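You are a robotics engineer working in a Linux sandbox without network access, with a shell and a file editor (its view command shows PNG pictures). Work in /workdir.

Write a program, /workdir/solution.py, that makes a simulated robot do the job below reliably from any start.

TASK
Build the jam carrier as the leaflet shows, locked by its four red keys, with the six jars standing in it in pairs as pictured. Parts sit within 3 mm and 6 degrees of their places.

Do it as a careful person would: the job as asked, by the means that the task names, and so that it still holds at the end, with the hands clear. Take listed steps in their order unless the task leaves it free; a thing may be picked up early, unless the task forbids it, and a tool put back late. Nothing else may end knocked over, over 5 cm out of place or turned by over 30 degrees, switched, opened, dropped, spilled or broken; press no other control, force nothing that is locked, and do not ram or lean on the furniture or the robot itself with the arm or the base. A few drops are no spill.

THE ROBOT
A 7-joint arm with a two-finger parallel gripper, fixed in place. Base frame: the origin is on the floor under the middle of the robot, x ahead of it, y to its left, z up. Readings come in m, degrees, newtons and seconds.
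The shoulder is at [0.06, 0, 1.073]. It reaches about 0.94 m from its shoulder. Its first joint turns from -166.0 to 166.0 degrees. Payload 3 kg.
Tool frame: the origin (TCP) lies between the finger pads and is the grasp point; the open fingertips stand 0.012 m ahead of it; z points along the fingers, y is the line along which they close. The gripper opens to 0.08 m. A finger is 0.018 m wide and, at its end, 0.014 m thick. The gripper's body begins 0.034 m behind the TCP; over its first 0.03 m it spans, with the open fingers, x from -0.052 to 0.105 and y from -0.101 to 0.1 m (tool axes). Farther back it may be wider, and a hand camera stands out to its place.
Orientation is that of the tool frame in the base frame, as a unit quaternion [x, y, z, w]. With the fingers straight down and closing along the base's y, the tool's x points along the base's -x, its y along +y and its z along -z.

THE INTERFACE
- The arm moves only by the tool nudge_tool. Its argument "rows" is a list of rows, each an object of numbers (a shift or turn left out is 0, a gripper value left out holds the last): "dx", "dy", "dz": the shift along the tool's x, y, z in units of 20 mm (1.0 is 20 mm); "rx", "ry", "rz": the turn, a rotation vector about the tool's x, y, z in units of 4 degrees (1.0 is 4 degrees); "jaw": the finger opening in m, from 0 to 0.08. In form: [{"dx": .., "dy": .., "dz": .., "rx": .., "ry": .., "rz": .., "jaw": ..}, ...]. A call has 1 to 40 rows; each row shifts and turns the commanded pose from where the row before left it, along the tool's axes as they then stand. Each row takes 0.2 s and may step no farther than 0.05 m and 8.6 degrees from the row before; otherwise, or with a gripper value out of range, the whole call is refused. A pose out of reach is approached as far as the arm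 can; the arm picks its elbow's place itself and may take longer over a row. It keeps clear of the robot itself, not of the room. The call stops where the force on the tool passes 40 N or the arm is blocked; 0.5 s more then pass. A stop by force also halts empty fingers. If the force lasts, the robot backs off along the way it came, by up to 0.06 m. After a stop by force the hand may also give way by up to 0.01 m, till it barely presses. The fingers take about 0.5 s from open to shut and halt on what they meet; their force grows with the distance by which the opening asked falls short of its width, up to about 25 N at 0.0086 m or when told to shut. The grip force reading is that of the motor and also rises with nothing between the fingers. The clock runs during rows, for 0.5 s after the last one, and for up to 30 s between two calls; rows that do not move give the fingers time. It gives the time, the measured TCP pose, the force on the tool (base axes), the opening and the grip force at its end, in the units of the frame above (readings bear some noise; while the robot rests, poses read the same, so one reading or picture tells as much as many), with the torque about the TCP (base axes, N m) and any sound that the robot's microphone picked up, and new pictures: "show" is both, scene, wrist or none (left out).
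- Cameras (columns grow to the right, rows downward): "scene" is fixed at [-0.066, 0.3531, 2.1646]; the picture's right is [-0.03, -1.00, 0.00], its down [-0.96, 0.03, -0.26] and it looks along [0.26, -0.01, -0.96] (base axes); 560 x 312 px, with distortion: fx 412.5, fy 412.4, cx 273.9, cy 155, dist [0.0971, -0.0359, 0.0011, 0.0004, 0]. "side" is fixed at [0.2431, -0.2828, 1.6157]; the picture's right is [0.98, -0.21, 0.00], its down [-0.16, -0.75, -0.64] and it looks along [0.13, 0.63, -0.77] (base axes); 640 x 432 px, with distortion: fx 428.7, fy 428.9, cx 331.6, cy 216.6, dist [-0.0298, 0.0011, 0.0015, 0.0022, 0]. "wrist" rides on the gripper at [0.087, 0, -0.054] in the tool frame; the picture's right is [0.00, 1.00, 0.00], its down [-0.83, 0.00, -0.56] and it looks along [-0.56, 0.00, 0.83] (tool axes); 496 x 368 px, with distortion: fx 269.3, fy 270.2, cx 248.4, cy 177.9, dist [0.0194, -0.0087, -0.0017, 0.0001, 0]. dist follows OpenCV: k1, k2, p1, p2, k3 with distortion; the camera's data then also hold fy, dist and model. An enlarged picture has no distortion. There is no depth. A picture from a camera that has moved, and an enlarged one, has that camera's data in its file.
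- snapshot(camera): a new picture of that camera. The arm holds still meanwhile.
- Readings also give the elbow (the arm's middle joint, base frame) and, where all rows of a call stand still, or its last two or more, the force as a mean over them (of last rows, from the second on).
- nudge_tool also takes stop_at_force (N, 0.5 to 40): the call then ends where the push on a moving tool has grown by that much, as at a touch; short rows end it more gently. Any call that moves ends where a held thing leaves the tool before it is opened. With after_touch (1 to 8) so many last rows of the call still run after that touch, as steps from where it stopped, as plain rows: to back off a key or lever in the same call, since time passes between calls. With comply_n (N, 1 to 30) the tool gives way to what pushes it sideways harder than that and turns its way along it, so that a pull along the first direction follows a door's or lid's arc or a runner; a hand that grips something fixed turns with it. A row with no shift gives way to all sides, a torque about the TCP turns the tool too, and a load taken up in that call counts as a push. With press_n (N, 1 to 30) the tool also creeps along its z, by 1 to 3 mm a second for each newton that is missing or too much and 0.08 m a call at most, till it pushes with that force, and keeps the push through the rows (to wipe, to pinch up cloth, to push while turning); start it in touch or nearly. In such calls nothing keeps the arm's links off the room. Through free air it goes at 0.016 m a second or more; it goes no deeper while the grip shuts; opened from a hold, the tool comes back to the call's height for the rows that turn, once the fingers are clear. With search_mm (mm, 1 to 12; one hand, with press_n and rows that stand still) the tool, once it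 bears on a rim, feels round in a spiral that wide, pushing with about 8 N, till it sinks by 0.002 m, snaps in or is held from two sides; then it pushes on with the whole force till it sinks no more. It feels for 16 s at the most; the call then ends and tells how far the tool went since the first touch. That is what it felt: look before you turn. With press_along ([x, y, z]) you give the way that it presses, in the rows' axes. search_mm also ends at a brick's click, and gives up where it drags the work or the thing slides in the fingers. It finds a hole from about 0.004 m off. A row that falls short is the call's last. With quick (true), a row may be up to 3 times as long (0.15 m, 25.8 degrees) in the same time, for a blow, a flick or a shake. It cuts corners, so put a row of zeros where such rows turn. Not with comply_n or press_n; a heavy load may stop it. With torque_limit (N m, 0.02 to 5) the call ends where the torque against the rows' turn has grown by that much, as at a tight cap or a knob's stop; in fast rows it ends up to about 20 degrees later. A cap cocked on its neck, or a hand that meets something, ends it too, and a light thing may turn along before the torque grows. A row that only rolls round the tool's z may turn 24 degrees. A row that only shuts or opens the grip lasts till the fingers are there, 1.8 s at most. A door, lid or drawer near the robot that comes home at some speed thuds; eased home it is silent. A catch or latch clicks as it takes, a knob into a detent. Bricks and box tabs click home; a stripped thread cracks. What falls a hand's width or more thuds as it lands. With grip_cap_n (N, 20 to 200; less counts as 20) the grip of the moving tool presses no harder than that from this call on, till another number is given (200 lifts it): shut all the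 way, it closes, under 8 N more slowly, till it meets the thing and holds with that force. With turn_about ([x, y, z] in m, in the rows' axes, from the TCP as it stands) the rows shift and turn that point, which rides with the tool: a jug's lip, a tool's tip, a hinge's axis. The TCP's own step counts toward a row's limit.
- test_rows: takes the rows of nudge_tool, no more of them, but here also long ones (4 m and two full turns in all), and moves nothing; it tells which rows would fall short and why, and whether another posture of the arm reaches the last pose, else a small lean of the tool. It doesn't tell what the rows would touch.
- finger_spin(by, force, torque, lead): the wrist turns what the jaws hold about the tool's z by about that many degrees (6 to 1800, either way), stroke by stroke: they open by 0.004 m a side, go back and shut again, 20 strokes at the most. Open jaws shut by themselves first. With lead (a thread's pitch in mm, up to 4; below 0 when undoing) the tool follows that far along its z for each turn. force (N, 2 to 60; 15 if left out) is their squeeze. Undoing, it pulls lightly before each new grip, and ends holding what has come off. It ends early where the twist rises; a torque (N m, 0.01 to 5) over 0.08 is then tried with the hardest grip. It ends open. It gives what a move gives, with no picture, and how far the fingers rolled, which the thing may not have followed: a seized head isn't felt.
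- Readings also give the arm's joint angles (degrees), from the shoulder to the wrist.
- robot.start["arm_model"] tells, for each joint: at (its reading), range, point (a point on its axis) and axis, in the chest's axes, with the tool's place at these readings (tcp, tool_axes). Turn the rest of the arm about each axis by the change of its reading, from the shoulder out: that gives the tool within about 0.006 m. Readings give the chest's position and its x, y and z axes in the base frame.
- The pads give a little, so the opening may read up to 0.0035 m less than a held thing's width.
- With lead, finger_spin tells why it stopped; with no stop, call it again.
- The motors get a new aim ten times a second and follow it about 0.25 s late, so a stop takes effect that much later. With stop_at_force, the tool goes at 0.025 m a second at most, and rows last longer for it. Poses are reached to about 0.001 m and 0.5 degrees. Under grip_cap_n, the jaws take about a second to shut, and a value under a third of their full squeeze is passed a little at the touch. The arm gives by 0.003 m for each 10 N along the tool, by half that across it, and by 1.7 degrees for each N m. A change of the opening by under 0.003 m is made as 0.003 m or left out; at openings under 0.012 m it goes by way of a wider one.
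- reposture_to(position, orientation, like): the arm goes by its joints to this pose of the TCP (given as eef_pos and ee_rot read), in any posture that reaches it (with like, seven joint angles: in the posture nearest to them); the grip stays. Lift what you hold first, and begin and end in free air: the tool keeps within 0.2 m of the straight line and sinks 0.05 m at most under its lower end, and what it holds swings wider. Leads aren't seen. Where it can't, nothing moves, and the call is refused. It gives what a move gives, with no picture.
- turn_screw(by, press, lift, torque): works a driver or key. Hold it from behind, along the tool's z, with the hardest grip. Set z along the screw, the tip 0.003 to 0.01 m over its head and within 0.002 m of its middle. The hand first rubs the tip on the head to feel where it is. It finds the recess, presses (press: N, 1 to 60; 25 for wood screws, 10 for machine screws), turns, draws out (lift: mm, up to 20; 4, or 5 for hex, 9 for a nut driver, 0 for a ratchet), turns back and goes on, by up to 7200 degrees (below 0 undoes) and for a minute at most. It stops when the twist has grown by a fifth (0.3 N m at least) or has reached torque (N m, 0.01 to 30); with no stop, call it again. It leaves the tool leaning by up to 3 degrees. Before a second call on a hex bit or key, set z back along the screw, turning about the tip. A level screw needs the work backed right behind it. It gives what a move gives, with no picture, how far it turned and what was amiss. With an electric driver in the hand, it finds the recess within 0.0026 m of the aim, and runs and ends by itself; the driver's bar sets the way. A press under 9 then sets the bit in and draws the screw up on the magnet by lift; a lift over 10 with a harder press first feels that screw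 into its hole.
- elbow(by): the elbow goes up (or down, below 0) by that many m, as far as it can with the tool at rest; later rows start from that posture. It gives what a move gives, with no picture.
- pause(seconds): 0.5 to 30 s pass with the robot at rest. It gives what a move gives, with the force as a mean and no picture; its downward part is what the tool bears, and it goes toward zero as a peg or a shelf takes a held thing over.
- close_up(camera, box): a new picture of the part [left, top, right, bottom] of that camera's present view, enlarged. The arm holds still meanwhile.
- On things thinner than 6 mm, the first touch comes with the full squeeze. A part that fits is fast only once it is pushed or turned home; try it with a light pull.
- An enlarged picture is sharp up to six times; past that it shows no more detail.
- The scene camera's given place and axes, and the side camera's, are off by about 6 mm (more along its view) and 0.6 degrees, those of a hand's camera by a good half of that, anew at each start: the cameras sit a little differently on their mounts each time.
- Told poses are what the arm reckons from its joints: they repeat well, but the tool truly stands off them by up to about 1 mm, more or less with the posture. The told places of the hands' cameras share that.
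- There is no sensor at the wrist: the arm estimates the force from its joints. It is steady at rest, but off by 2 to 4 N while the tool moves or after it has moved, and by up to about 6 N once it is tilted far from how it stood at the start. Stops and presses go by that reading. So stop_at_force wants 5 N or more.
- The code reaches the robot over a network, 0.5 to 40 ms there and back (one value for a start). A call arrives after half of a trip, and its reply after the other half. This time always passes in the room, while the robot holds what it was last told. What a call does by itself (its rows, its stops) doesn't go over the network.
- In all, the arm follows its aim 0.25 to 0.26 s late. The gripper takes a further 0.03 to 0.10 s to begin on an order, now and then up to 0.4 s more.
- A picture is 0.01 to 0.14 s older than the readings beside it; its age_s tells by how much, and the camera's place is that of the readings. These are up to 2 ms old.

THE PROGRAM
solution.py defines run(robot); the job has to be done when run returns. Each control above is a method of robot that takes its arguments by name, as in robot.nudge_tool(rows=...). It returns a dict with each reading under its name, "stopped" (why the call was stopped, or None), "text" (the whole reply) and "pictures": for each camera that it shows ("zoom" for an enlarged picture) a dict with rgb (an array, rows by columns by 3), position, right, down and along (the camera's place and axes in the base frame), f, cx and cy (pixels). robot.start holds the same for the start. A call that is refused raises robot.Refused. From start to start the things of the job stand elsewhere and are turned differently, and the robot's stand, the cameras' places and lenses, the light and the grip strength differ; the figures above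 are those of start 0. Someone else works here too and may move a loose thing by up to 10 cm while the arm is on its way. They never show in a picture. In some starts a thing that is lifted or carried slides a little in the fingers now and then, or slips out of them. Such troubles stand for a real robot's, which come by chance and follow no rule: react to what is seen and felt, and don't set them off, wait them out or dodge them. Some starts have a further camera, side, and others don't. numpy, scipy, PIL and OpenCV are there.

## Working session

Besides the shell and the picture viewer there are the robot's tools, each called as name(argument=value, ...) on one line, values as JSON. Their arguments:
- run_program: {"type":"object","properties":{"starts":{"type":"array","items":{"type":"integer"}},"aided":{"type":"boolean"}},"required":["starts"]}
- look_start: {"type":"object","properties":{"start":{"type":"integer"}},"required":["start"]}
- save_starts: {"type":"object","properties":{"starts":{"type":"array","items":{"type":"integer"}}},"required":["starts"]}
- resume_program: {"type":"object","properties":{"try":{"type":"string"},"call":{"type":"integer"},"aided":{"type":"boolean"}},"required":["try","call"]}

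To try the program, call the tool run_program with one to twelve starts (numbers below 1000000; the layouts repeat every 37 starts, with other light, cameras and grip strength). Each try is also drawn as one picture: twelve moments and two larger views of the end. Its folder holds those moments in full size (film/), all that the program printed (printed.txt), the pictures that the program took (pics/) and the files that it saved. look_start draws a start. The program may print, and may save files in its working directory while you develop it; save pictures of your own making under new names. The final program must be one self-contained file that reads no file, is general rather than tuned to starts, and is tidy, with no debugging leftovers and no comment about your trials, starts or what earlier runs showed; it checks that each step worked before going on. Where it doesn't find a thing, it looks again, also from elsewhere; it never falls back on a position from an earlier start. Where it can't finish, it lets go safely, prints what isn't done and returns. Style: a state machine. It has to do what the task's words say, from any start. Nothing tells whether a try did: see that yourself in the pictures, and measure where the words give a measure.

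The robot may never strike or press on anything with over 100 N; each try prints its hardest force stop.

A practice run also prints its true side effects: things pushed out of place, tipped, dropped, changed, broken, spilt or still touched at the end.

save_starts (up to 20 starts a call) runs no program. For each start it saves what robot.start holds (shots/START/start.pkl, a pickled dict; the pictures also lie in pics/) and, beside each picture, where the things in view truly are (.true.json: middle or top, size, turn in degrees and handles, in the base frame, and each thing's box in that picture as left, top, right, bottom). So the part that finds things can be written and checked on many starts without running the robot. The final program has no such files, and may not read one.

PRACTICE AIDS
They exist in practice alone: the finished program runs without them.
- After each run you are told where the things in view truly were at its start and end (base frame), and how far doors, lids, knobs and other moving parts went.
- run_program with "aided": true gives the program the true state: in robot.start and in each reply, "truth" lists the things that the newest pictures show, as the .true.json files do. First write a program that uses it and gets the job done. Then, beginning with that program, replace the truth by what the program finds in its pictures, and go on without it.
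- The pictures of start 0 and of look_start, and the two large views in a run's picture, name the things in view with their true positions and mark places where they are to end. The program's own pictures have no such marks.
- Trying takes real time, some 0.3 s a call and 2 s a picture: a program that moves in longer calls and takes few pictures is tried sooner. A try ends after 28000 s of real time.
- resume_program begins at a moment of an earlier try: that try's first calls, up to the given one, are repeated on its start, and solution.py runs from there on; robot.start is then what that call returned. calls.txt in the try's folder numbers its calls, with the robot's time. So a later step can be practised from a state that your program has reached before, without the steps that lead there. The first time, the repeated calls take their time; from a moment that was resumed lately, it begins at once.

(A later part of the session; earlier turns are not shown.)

run_program(starts=[39,42,46,51,54,56,62])

```text
start 39: the program ran to its end; ended at 1089 s after 694 calls; force stops 0; side effects: none; picture: runs/033_start39/film.png
truly, at the start (base frame, m): carrier floor middle [0.511, -0.33, 0.752], turned -57.0 degrees; carrier end middle [0.715, -0.249, 0.827], turned -124.0 degrees; carrier side middle [0.645, -0.079, 0.771], turned -140.0 degrees; short divider middle [0.649, 0.027, 0.766], turned -140.0 degrees; carrier end middle [0.756, -0.278, 0.827], turned -124.0 degrees; carrier side middle [0.671, -0.11, 0.771], turned -140.0 degrees; short divider middle [0.539, -0.063, 0.766], turned -140.0 degrees; long divider middle [0.62, -0.049, 0.769], turned -140.0 degrees; handle bar middle [0.285, -0.278, 0.748], turned -141.0 degrees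; wooden key middle [0.305, -0.487, 0.759], turned -108.0 degrees; wooden key middle [0.277, -0.383, 0.759], turned -158.0 degrees; wooden key middle [0.073, -0.484, 0.759], turned 61.0 degrees; wooden key middle [0.127, -0.573, 0.748], turned 76.0 degrees; damson jam jar middle [0.419, -0.662, 0.777], turned 123.0 degrees; damson jam jar middle [0.382, -0.409, 0.777], turned -57.0 degrees; quince jam jar middle [0.264, -0.669, 0.777], turned -104.0 degrees
truly, at the end (base frame, m): carrier floor middle [0.545, -0.442, 0.752], turned -118.0 degrees; carrier end middle [0.5, -0.527, 0.819], turned -28.0 degrees; carrier side middle [0.601, -0.473, 0.787], turned 62.0 degrees; short divider middle [0.531, -0.47, 0.782], turned -28.0 degrees; carrier end middle [0.589, -0.358, 0.819], turned -28.0 degrees; carrier side middle [0.488, -0.413, 0.787], turned -118.0 degrees; short divider middle [0.559, -0.416, 0.782], turned -28.0 degrees; long divider middle [0.545, -0.443, 0.779], turned 62.0 degrees; handle bar middle [0.285, -0.278, 0.748], turned -141.0 degrees; wooden key middle [0.305, -0.487, 0.759], turned -108.0 degrees; wooden key middle [0.277, -0.383, 0.759], turned -158.0 degrees; wooden key middle [0.596, -0.346, 0.763], turned -118.0 degrees; wooden key middle [0.494, -0.538, 0.763], turned 62.0 degrees; damson jam jar middle [0.351, -0.635, 0.777], turned 119.0 degrees; damson jam jar middle [0.382, -0.409, 0.777], turned -57.0 degrees; quince jam jar middle [0.264, -0.669, 0.777], turned -104.0 degrees
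steps left 8 troubles 7

start 42: the program ran to its end; ended at 671 s after 318 calls; force stops 1, the hardest at 40 N; side effects: none; picture: runs/033_start42/film.png
truly, at the start (base frame, m): carrier floor middle [0.44, 0.484, 0.752], turned 136.0 degrees; carrier end middle [0.254, 0.722, 0.827], turned -32.0 degrees; carrier side middle [0.109, 0.682, 0.771], turned -40.0 degrees; short divider middle [0.003, 0.666, 0.766], turned -40.0 degrees; carrier end middle [0.28, 0.765, 0.827], turned -32.0 degrees; carrier side middle [0.135, 0.712, 0.771], turned -40.0 degrees; short divider middle [0.113, 0.575, 0.766], turned -40.0 degrees; long divider middle [0.084, 0.651, 0.769], turned -40.0 degrees; handle bar middle [0.279, 0.374, 0.748], turned -44.0 degrees; wooden key middle [0.556, 0.263, 0.759], turned 126.0 degrees; wooden key middle [0.391, 0.266, 0.759], turned 69.0 degrees; wooden key middle [0.496, 0.306, 0.759], turned 53.0 degrees; wooden key middle [0.565, 0.089, 0.763], turned -45.0 degrees; damson jam jar middle [0.679, 0.278, 0.777], turned -80.0 degrees; damson jam jar middle [0.623, 0.342, 0.777], turned 47.0 degrees; quince jam jar middle [0.721, 0.131, 0.777], turned 118.0 degrees
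truly, at the end (base frame, m): carrier floor middle [0.456, 0.502, 0.752], turned 146.0 degrees; carrier end middle [0.535, 0.449, 0.819], turned -124.0 degrees; carrier side middle [0.108, 0.683, 0.771], turned -40.0 degrees; short divider middle [0.003, 0.666, 0.766], turned -40.0 degrees; carrier end middle [0.238, 0.561, 0.769], turned -22.0 degrees; carrier side middle [0.135, 0.713, 0.771], turned -40.0 degrees; short divider middle [0.113, 0.575, 0.766], turned -40.0 degrees; long divider middle [0.084, 0.651, 0.769], turned -40.0 degrees; handle bar middle [0.279, 0.374, 0.748], turned -44.0 degrees; wooden key middle [0.556, 0.263, 0.759], turned 126.0 degrees; wooden key middle [0.391, 0.266, 0.759], turned 69.0 degrees; wooden key middle [0.496, 0.306, 0.759], turned 53.0 degrees; wooden key middle [0.565, 0.089, 0.763], turned -45.0 degrees; damson jam jar middle [0.679, 0.278, 0.777], turned -80.0 degrees; damson jam jar middle [0.774, 0.216, 0.777], turned 66.0 degrees; quince jam jar middle [0.721, 0.131, 0.777], turned 118.0 degrees
Stopped because the fingers met something on their way to the end. Not done: end, key, key, side, side, long divider, short divider, short divider, quince jar, quince jar, damson jar, damson jar, tomato jar, tomato jar, key, key, bar
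steps left 16 troubles 8

start 46: the program ran to its end; ended at 791 s after 565 calls; force stops 0; side effects: none; picture: runs/033_start46/film.png
truly, at the start (base frame, m): carrier floor middle [0.446, 0.519, 0.752], turned 107.0 degrees; carrier end middle [0.239, 0.775, 0.827], turned -56.0 degrees; carrier side middle [0.125, 0.67, 0.771], turned -54.0 degrees; short divider middle [0.018, 0.681, 0.766], turned -54.0 degrees; carrier end middle [0.281, 0.802, 0.827], turned -56.0 degrees; carrier side middle [0.157, 0.694, 0.771], turned -54.0 degrees; short divider middle [0.101, 0.566, 0.766], turned -54.0 degrees; long divider middle [0.092, 0.647, 0.769], turned -54.0 degrees; handle bar middle [0.265, 0.346, 0.748], turned -45.0 degrees; wooden key middle [0.401, 0.243, 0.759], turned -108.0 degrees; wooden key middle [0.495, 0.191, 0.763], turned -47.0 degrees; wooden key middle [0.571, 0.181, 0.759], turned -36.0 degrees; wooden key middle [0.614, 0.048, 0.759], turned -32.0 degrees; damson jam jar middle [0.786, 0.376, 0.777], turned -46.0 degrees; damson jam jar middle [0.558, 0.292, 0.777], turned 52.0 degrees; quince jam jar middle [0.681, 0.181, 0.777], turned -54.0 degrees
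truly, at the end (base frame, m): carrier floor middle [0.501, 0.518, 0.752], turned 148.0 degrees; carrier end middle [0.582, 0.467, 0.819], turned -122.0 degrees; carrier side middle [0.467, 0.464, 0.787], turned -32.0 degrees; short divider middle [0.527, 0.502, 0.782], turned -122.0 degrees; carrier end middle [0.42, 0.569, 0.819], turned -122.0 degrees; carrier side middle [0.536, 0.572, 0.787], turned 148.0 degrees; short divider middle [0.476, 0.534, 0.782], turned 58.0 degrees; long divider middle [0.501, 0.518, 0.779], turned 148.0 degrees; handle bar middle [0.265, 0.346, 0.748], turned -45.0 degrees; wooden key middle [0.594, 0.46, 0.763], turned 148.0 degrees; wooden key middle [0.495, 0.191, 0.763], turned -47.0 degrees; wooden key middle [0.571, 0.181, 0.759], turned -36.0 degrees; wooden key middle [0.409, 0.577, 0.763], turned 148.0 degrees; damson jam jar middle [0.786, 0.376, 0.777], turned -46.0 degrees; damson jam jar middle [0.558, 0.292, 0.777], turned 52.0 degrees; quince jam jar middle [0.681, 0.181, 0.777], turned -54.0 degrees
steps left 8 troubles 3

start 51: the program ran to its end; ended at 882 s after 600 calls; force stops 0; side effects: none; picture: runs/033_start51/film.png
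truly, at the start (base frame, m): carrier floor middle [0.356, 0.459, 0.752], turned -81.0 degrees; carrier end middle [0.205, 0.706, 0.827], turned -35.0 degrees; carrier side middle [0.07, 0.592, 0.771], turned -51.0 degrees; short divider middle [-0.037, 0.597, 0.766], turned -51.0 degrees; carrier end middle [0.234, 0.747, 0.827], turned -35.0 degrees; carrier side middle [0.101, 0.618, 0.771], turned -51.0 degrees; short divider middle [0.053, 0.487, 0.766], turned -51.0 degrees; long divider middle [0.039, 0.567, 0.769], turned -51.0 degrees; handle bar middle [0.254, 0.293, 0.748], turned -47.0 degrees; wooden key middle [0.391, 0.087, 0.759], turned -174.0 degrees; wooden key middle [0.435, 0.114, 0.763], turned -46.0 degrees; wooden key middle [0.492, 0.2, 0.759], turned 76.0 degrees; wooden key middle [0.56, 0.003, 0.759], turned -57.0 degrees; damson jam jar middle [0.553, 0.265, 0.777], turned -68.0 degrees; damson jam jar middle [0.446, 0.245, 0.777], turned -35.0 degrees; quince jam jar middle [0.683, 0.157, 0.777], turned -67.0 degrees
truly, at the end (base frame, m): carrier floor middle [0.403, 0.481, 0.752], turned -31.0 degrees; carrier end middle [0.485, 0.432, 0.819], turned 59.0 degrees; carrier side middle [0.37, 0.426, 0.787], turned 149.0 degrees; short divider middle [0.429, 0.465, 0.782], turned -121.0 degrees; carrier end middle [0.322, 0.53, 0.819], turned -121.0 degrees; carrier side middle [0.436, 0.536, 0.787], turned 149.0 degrees; short divider middle [0.377, 0.496, 0.782], turned -121.0 degrees; long divider middle [0.404, 0.481, 0.779], turned 149.0 degrees; handle bar middle [0.254, 0.293, 0.748], turned -47.0 degrees; wooden key middle [0.31, 0.538, 0.763], turned 149.0 degrees; wooden key middle [0.435, 0.114, 0.763], turned -46.0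 degrees; wooden key middle [0.492, 0.2, 0.759], turned 76.0 degrees; wooden key middle [0.496, 0.425, 0.763], turned -31.0 degrees; damson jam jar middle [0.553, 0.265, 0.777], turned -68.0 degrees; damson jam jar middle [0.446, 0.245, 0.777], turned -35.0 degrees; quince jam jar middle [0.683, 0.157, 0.777], turned -67.0 degrees
steps left 8 troubles 3

start 54: the program ran to its end; ended at 690 s after 499 calls; force stops 0; side effects: none; picture: runs/033_start54/film.png
truly, at the start (base frame, m): carrier floor middle [0.412, 0.491, 0.752], turned 49.0 degrees; carrier end middle [0.277, 0.791, 0.827], turned -34.0 degrees; carrier side middle [0.16, 0.634, 0.771], turned -48.0 degrees; short divider middle [0.053, 0.633, 0.766], turned -48.0 degrees; carrier end middle [0.305, 0.832, 0.827], turned -34.0 degrees; carrier side middle [0.19, 0.661, 0.771], turned -48.0 degrees; short divider middle [0.149, 0.528, 0.766], turned -48.0 degrees; long divider middle [0.131, 0.607, 0.769], turned -48.0 degrees; handle bar middle [0.277, 0.34, 0.748], turned -43.0 degrees; wooden key middle [0.625, 0.284, 0.759], turned -21.0 degrees; wooden key middle [0.55, 0.216, 0.759], turned 22.0 degrees; wooden key middle [0.453, 0.157, 0.759], turned 133.0 degrees; wooden key middle [0.658, 0.062, 0.759], turned 31.0 degrees; damson jam jar middle [0.687, 0.329, 0.777], turned -141.0 degrees; damson jam jar middle [0.487, 0.32, 0.777], turned 125.0 degrees; quince jam jar middle [0.678, 0.132, 0.777], turned -132.0 degrees
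truly, at the end (base frame, m): carrier floor middle [0.48, 0.54, 0.752], turned -31.0 degrees; carrier end middle [0.399, 0.589, 0.819], turned -121.0 degrees; carrier side middle [0.513, 0.594, 0.787], turned 149.0 degrees; short divider middle [0.454, 0.556, 0.782], turned 59.0 degrees; carrier end middle [0.562, 0.49, 0.819], turned 59.0 degrees; carrier side middle [0.447, 0.485, 0.787], turned -32.0 degrees; short divider middle [0.507, 0.524, 0.782], turned 59.0 degrees; long divider middle [0.48, 0.54, 0.779], turned -31.0 degrees; handle bar middle [0.277, 0.34, 0.748], turned -43.0 degrees; wooden key middle [0.625, 0.284, 0.759], turned -21.0 degrees; wooden key middle [0.55, 0.216, 0.759], turned 22.0 degrees; wooden key middle [0.387, 0.596, 0.763], turned -32.0 degrees; wooden key middle [0.574, 0.483, 0.763], turned 149.0 degrees; damson jam jar middle [0.687, 0.329, 0.777], turned -141.0 degrees; damson jam jar middle [0.487, 0.32, 0.777], turned 125.0 degrees; quince jam jar middle [0.678, 0.132, 0.777], turned -132.0 degrees
steps left 8 troubles 2

start 56: the program ran to its end; ended at 1042 s after 652 calls; force stops 0; side effects: none; picture: runs/033_start56/film.png
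truly, at the start (base frame, m): carrier floor middle [0.503, 0.469, 0.752], turned -175.0 degrees; carrier end middle [0.297, 0.722, 0.827], turned -8.0 degrees; carrier side middle [0.181, 0.614, 0.771], turned -41.0 degrees; short divider middle [0.074, 0.6, 0.766], turned -41.0 degrees; carrier end middle [0.304, 0.771, 0.827], turned -8.0 degrees; carrier side middle [0.207, 0.644, 0.771], turned -41.0 degrees; short divider middle [0.181, 0.507, 0.766], turned -41.0 degrees; long divider middle [0.154, 0.584, 0.769], turned -41.0 degrees; handle bar middle [0.33, 0.344, 0.748], turned 145.0 degrees; wooden key middle [0.43, 0.226, 0.759], turned 51.0 degrees; wooden key middle [0.523, 0.128, 0.763], turned -49.0 degrees; wooden key middle [0.631, 0.166, 0.759], turned 126.0 degrees; wooden key middle [0.656, 0.082, 0.759], turned 81.0 degrees; damson jam jar middle [0.777, 0.344, 0.777], turned 78.0 degrees; damson jam jar middle [0.564, 0.245, 0.777], turned -32.0 degrees; quince jam jar middle [0.715, 0.166, 0.777], turned -69.0 degrees
truly, at the end (base frame, m): carrier floor middle [0.52, 0.481, 0.752], turned 146.0 degrees; carrier end middle [0.441, 0.534, 0.819], turned 56.0 degrees; carrier side middle [0.556, 0.534, 0.787], turned 146.0 degrees; short divider middle [0.496, 0.497, 0.782], turned 56.0 degrees; carrier end middle [0.599, 0.427, 0.819], turned 56.0 degrees; carrier side middle [0.485, 0.428, 0.787], turned 146.0 degrees; short divider middle [0.546, 0.463, 0.782], turned -124.0 degrees; long divider middle [0.521, 0.481, 0.779], turned 146.0 degrees; handle bar middle [0.33, 0.344, 0.748], turned 145.0 degrees; wooden key middle [0.61, 0.42, 0.763], turned 146.0 degrees; wooden key middle [0.523, 0.128, 0.763], turned -49.0 degrees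; wooden key middle [0.631, 0.166, 0.759], turned 126.0 degrees; wooden key middle [0.43, 0.542, 0.763], turned -34.0 degrees; damson jam jar middle [0.777, 0.344, 0.777], turned 78.0 degrees; damson jam jar middle [0.564, 0.245, 0.777], turned -32.0 degrees; quince jam jar middle [0.715, 0.166, 0.777], turned -69.0 degrees
steps left 8 troubles 3

start 62: the program ran to its end; ended at 598 s after 260 calls; force stops 0; side effects: none; picture: runs/033_start62/film.png
truly, at the start (base frame, m): carrier floor middle [0.476, 0.443, 0.752], turned 37.0 degrees; carrier end middle [0.258, 0.688, 0.827], turned -65.0 degrees; carrier side middle [0.139, 0.614, 0.771], turned -49.0 degrees; short divider middle [0.032, 0.615, 0.766], turned -49.0 degrees; carrier end middle [0.304, 0.709, 0.827], turned -65.0 degrees; carrier side middle [0.169, 0.641, 0.771], turned -49.0 degrees; short divider middle [0.125, 0.508, 0.766], turned -49.0 degrees; long divider middle [0.109, 0.588, 0.769], turned -49.0 degrees; handle bar middle [0.294, 0.348, 0.748], turned -36.0 degrees; wooden key middle [0.472, 0.2, 0.759], turned -154.0 degrees; wooden key middle [0.529, 0.258, 0.759], turned 103.0 degrees; wooden key middle [0.611, 0.102, 0.763], turned -45.0 degrees; wooden key middle [0.591, 0.037, 0.759], turned -168.0 degrees; damson jam jar middle [0.741, 0.27, 0.777], turned 132.0 degrees; damson jam jar middle [0.589, 0.235, 0.777], turned -36.0 degrees; quince jam jar middle [0.741, 0.008, 0.777], turned -63.0 degrees
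truly, at the end (base frame, m): carrier floor middle [0.523, 0.459, 0.752], turned -23.0 degrees; carrier end middle [0.435, 0.496, 0.819], turned -113.0 degrees; carrier side middle [0.139, 0.614, 0.771], turned -49.0 degrees; short divider middle [0.032, 0.615, 0.766], turned -49.0 degrees; carrier end middle [0.57, 0.54, 0.762], turned -80.0 degrees; carrier side middle [0.169, 0.641, 0.771], turned -49.0 degrees; short divider middle [0.125, 0.508, 0.766], turned -49.0 degrees; long divider middle [0.109, 0.588, 0.769], turned -49.0 degrees; handle bar middle [0.294, 0.348, 0.748], turned -36.0 degrees; wooden key middle [0.472, 0.2, 0.759], turned -154.0 degrees; wooden key middle [0.529, 0.258, 0.759], turned 103.0 degrees; wooden key middle [0.611, 0.102, 0.763], turned -45.0 degrees; wooden key middle [0.591, 0.037, 0.759], turned -168.0 degrees; damson jam jar middle [0.741, 0.27, 0.777], turned 132.0 degrees; damson jam jar middle [0.589, 0.235, 0.777], turned -36.0 degrees; quince jam jar middle [0.741, 0.008, 0.777], turned -63.0 degrees
Stopped because no way is found to bring the end to its place. Not done: end, key, key, side, side, long divider, short divider, short divider, quince jar, quince jar, damson jar, damson jar, tomato jar, tomato jar, key, key, bar
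steps left 16 troubles 8
```

```bash
cd /workdir
for s in 39 42 46 51 54 56 62; do echo "--- $s"; grep -E "TROUBLE|STOP.*limit|INJECT" runs/033_start$s/log.txt | grep -v "on purpose" | cut -c1-110 | uniq -w 50; done
```

```text
--- 39
INJECT end lowest 33 in carrier [238.9 -116.2 112.7] gap 0.0
INJECT side lowest 34 in carrier [368.3 81.8 55.3] gap 0.0
TROUBLE the fingers have not got the side call 400 pic 124
INJECT side lowest 31 in carrier [367.8 81.8 52.8] gap 0.0
INJECT short divider lowest 35 in carrier [332.7 180. 51.1] gap 0.0
TROUBLE the short divider is not where it was call 553 pic 179
--- 42
INJECT end lowest 53 in carrier [231.5 -71.7 137.1] gap 0.0
TROUBLE the arm was stopped on its way: the held thing left the tool; the commanded pose is now the measured o
TROUBLE the fingers met something on their way to the end call 175 pic 63
STOP nudge_tool stopped in row 2: the force on the tool passed its limit at 40 N (the readings are from after 
TROUBLE the fingers met something on their way to the end call 299 pic 113
--- 46
INJECT side lowest 56 in carrier [38.5 151.3 79.4] gap 0.0
INJECT side lowest 148 in carrier [199.2 -77.1 171.4] gap 0.0
INJECT long divider lowest 84 in carrier [245.3 54.5 106.9] gap 0.0
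--- 51
TROUBLE the quince jar is not where it was call 36 pic 17
INJECT side lowest 35 in carrier [342.5 74.3 58.5] gap 0.0
INJECT long divider lowest 112 in carrier [212.7 57.1 132.6] gap 0.0
--- 54
INJECT end lowest 30 in carrier [-302.3 111.2 110.3] gap 0.0
INJECT side lowest 36 in carrier [-324.1 -85.7 59.] gap 0.0
--- 56
INJECT side lowest 180 in carrier [-37.3 88.1 203.3] gap 0.0
INJECT side lowest 114 in carrier [-111.1 -121. 138.3] gap 0.0
TROUBLE the short divider does not go in call 561 pic 165
--- 62
INJECT end lowest 71 in carrier [-37.9 72.3 150.7] gap 0.0
TROUBLE no way is found to bring the end to its place call 160 pic 57
```

```bash
cd /workdir; grep -A200 "INJECT end" runs/033_start42/log.txt | grep -v -E "^fit (sight|see_carrier|measure)|== (choose|recover)|back_off" | cut -c1-150 | head -44; echo; grep -A12 "INJECT end" runs/033_start62/log.txt | grep FOUND; ls runs/033_start62/state* runs/033_start42/state* | sed 's/.*start//' | tr '\n' ' '; python tools/show.py runs/033_start42 52r 58r 62r runs/033_start62 53r 54r 55r c3
```

```text
INJECT end lowest 53 in carrier [231.5 -71.7 137.1] gap 0.0
TROUBLE let go on purpose call 121 pic 43
== search end call 124 t 214.6 cpu 98 mb 413 q [66. 35. 6. 83. -1. 56. -32.]
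FOUND end [44, 45] (array([229.5, 675.1, 794.8]), 'up', array([-0. , 1. , 0.3]))
FOUND end [46, 47] (array([229.4, 675.1, 794.6]), 'up', array([-0. , 1. , 0.3]))
== locate end call 139 t 253.3 cpu 118 mb 413 q [55. 9. -11. 121. 2. 51. -48.]
== grip end call 145 t 259.4 cpu 118 mb 413 q [72. 40. 7. 94. 9. 57. -46.]
move grip True err [-0.4 -0.5 0.1] ang 0.10 F [0.6 1.1 1.] gap 17.4
closed 14.1 F [-0.9 -0.6 0.9]
== lift end call 147 t 262.1 cpu 118 mb 413 q [72. 42. 7. 93. 9. 55. -46.]
move lift True err [-0.3 0.3 0.3] ang 0.11 F [1.3 1.1 0.1] gap 14.1
== carry end call 148 t 264.2 cpu 118 mb 413 q [71. 39. 7. 94. 9. 58. -45.]
fit see_held END [53] six [0. -0. -0. 0. -0.1 -0.] sup 0.94 n 104
== bring end call 149 t 264.2 cpu 118 mb 413 q [71. 39. 7. 94. 9. 58. -45.]
STOP reposture_to the held thing left the tool; the commanded pose is now the measured one | clock: 265.9 eef_pos: [0.1828, 0.6038, 0.8598] ee_rot: [0
TROUBLE the arm was stopped on its way: the held thing left the tool; the commanded pose is now the measured one call 150 pic 53
== search end call 153 t 269.7 cpu 119 mb 413 q [73. 27. 7. 96. -2. 72. -52.]
FOUND end [54, 55, 56] (array([234.8, 562.6, 771.1]), 'up', array([-0.4, 0.9, -0.2]))
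FOUND end [57, 58] (array([234.6, 562.1, 771.7]), 'up', array([0.4, -0.9, -0.2]))
== locate end call 168 t 314.1 cpu 144 mb 413 q [65. 9. -21. 121. 4. 51. -50.]
== grip end call 174 t 321.6 cpu 145 mb 413 q [79. 26. -4. 132. 80. 21. 22.]
STOP nudge_tool stopped in row 6: the force on the tool changed by as much as was asked; the commanded pose now lies on the row's line, as far along a
move grip False err [-0.7 -0.4 9.4] ang 0.15 F [0.2 1.6 1.7] gap 18.1
TROUBLE the fingers met something on their way to the end call 175 pic 63
== search end call 177 t 326.0 cpu 145 mb 413 q [81. 13. -8. 138. 62. 24. 40.]
FOUND end [64, 65, 66] (array([236.3, 561.9, 770.3]), 'up', array([0.3, -0.9, -0.2]))
FOUND end [67, 68] (array([235.5, 561.4, 770.7]), 'up', array([0.3, -0.9, -0.2]))
== locate end call 193 t 372.3 cpu 173 mb 413 q [47. 8. -2. 121. 0. 50. -47.]
== grip end call 199 t 380.0 cpu 173 mb 413 q [60. 27. 16. 133. 68. 12. 30.]
STOP nudge_tool stopped in row 5: the force on the tool changed by as much as was asked; the commanded pose now lies on the row's line, as far along a
move grip False err [-0.3 -0.6 8.8] ang 0.52 F [-0.4 1.7 1.8] gap 17.8
TROUBLE the fingers met something on their way to the end call 200 pic 73
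== search end call 202 t 384.4 cpu 173 mb 413 q [62. 13. 11. 139. 53. 20. 47.]
FOUND end [74, 75, 76] (array([237. , 561.8, 769.8]), 'up', array([-0.3, 0.9, -0.2]))
FOUND end [77, 78] (array([236.8, 561.6, 770.2]), 'up', array([-0.3, 0.9, -0.2]))
== locate end call 217 t 428.2 cpu 199 mb 413 q [58. 9. -13. 121. 2. 51. -48.]
== grip end call 223 t 435.9 cpu 200 mb 413 q [73. 26. 2. 132. 76. 17. 26.]
STOP nudge_tool stopped in row 6: the force on the tool changed by as much as was asked; the commanded pose now lies on the row's line, as far along a
move grip False err [0.4 -0.6 9.4] ang 0.18 F [0.5 0.7 2.1] gap 17.4
TROUBLE the fingers met something on their way to the end call 224 pic 83
== search end call 226 t 440.5 cpu 200 mb 413 q [76. 13. -2. 139. 59. 22. 44.]
FOUND end [84, 85, 86] (array([237.4, 561.7, 769.7]), 'up', array([-0.3, 0.9, -0.2]))
FOUND end [87, 88] (array([237.5, 562.6, 769.5]), 'up', array([0.3, -0.9, -0.2]))
== locate end call 242 t 489.2 cpu 230 mb 413 q [44. 8. 1. 121. -0. 51. -47.]

FOUND end [42, 43, 44] (array([582.4, 530.3, 762.7]), 'up', array([0.2, -1. , -0.1]))
FOUND end [45, 46] (array([582.5, 530.5, 762.6]), 'up', array([0.2, -1. , -0.1]))
42/state_0035.pkl 42/state_0054.pkl 42/state_0072.pkl 42/state_0106.pkl 42/state_0139.pkl 42/state_0168.pkl 42/state_0193.pkl 42/state_0217.pkl 42/state_0242.pkl 42/state_0267.pkl 42/state_0292.pkl 42/state_0316.pkl 42/state_end.pkl 62/state_0028.pkl 62/state_0047.pkl 62/state_0067.pkl 62/state_0101.pkl 62/state_0136.pkl 62/state_0160.pkl 62/state_0174.pkl 62/state_0188.pkl 62/state_0202.pkl 62/state_0216.pkl 62/state_0230.pkl 62/state_0244.pkl 62/state_0258.pkl 62/state_end.pkl 
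```

View /workdir/pics/m.png

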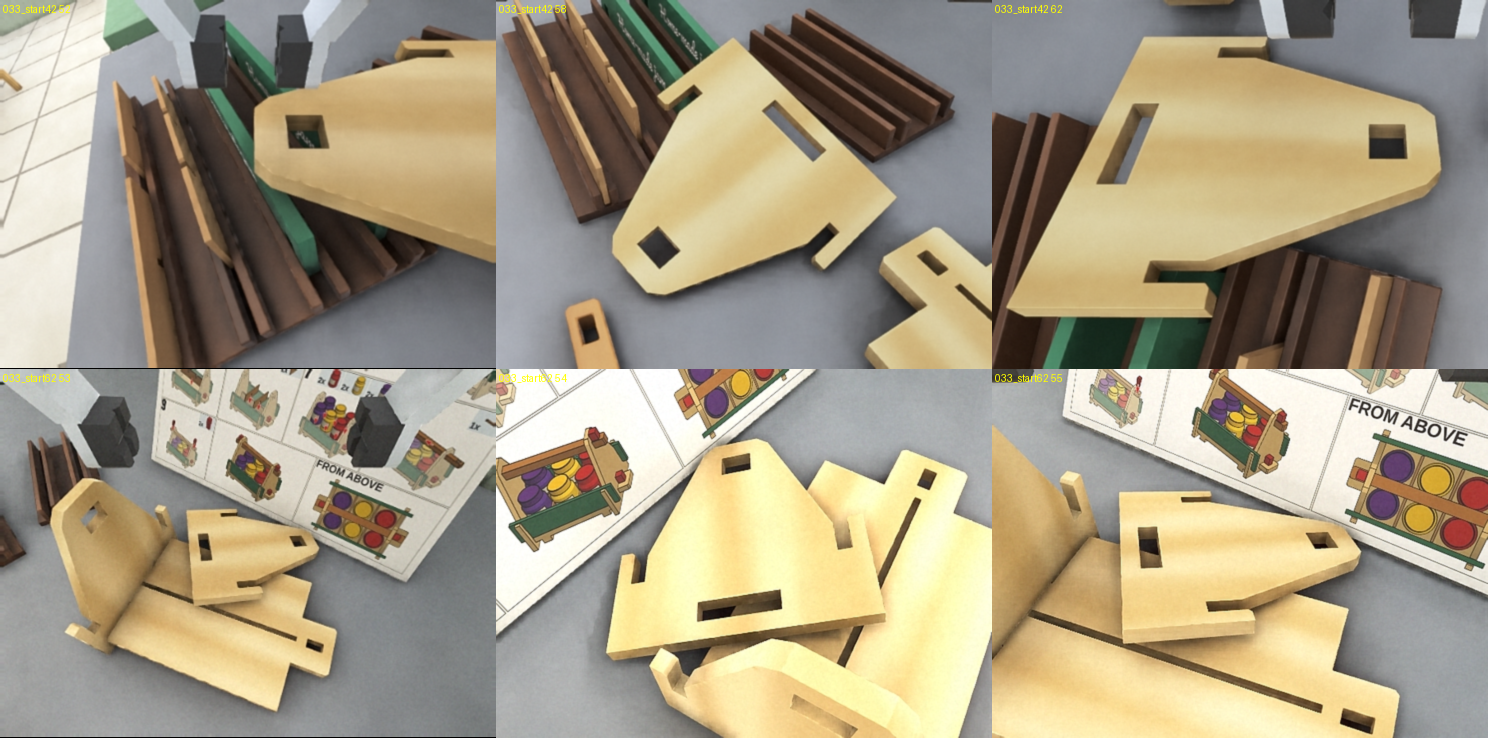

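```bash
cd /workdir && wc -l src/*.py && diff -rq src /tmp/src_033; cat tools/build.py; ls
```

```text
   291 src/a_geometry.py
   391 src/b_vision.py
   283 src/c_arm.py
   256 src/d_world.py
   509 src/e_plan.py
   753 src/f_job.py
  2483 total
"""build.py [final] [stop=N] [resume=runs/NNN_startS/state_XXXX.pkl]"""
import sys,glob,base64,zlib
a=dict(x.split('=') if '=' in x else (x,1) for x in sys.argv[1:])
src=''.join(open(f).read() for f in sorted(glob.glob('/workdir/src/*.py')))
if 'final' not in a:
    res=[base64.b64encode(zlib.compress(open(f,'rb').read())).decode() for f in a['resume'].split(',')] if 'resume' in a else ''
    src+=f"\n\nRESUME={res!r}\nSTOP_LEFT={a.get('stop')}\nSTATES='survey choose locate rake grip lift pin_bar carry bring roll_over centre_bar drag set_down slide_on slide_home drop_key hang_side set_divider cross_divider stand_jar thread_bar push_bar release verify press slot_in put_away recover search inspect give_up'.split()\n"+open('/workdir/exp/devtail.py').read()
    if 'extra' in a: src+=open(a['extra']).read()
open('/workdir/solution.py','w').write(src); compile(src,'s','exec')
exp
pics
runs
shots
solution.py
src
start0
tools
```

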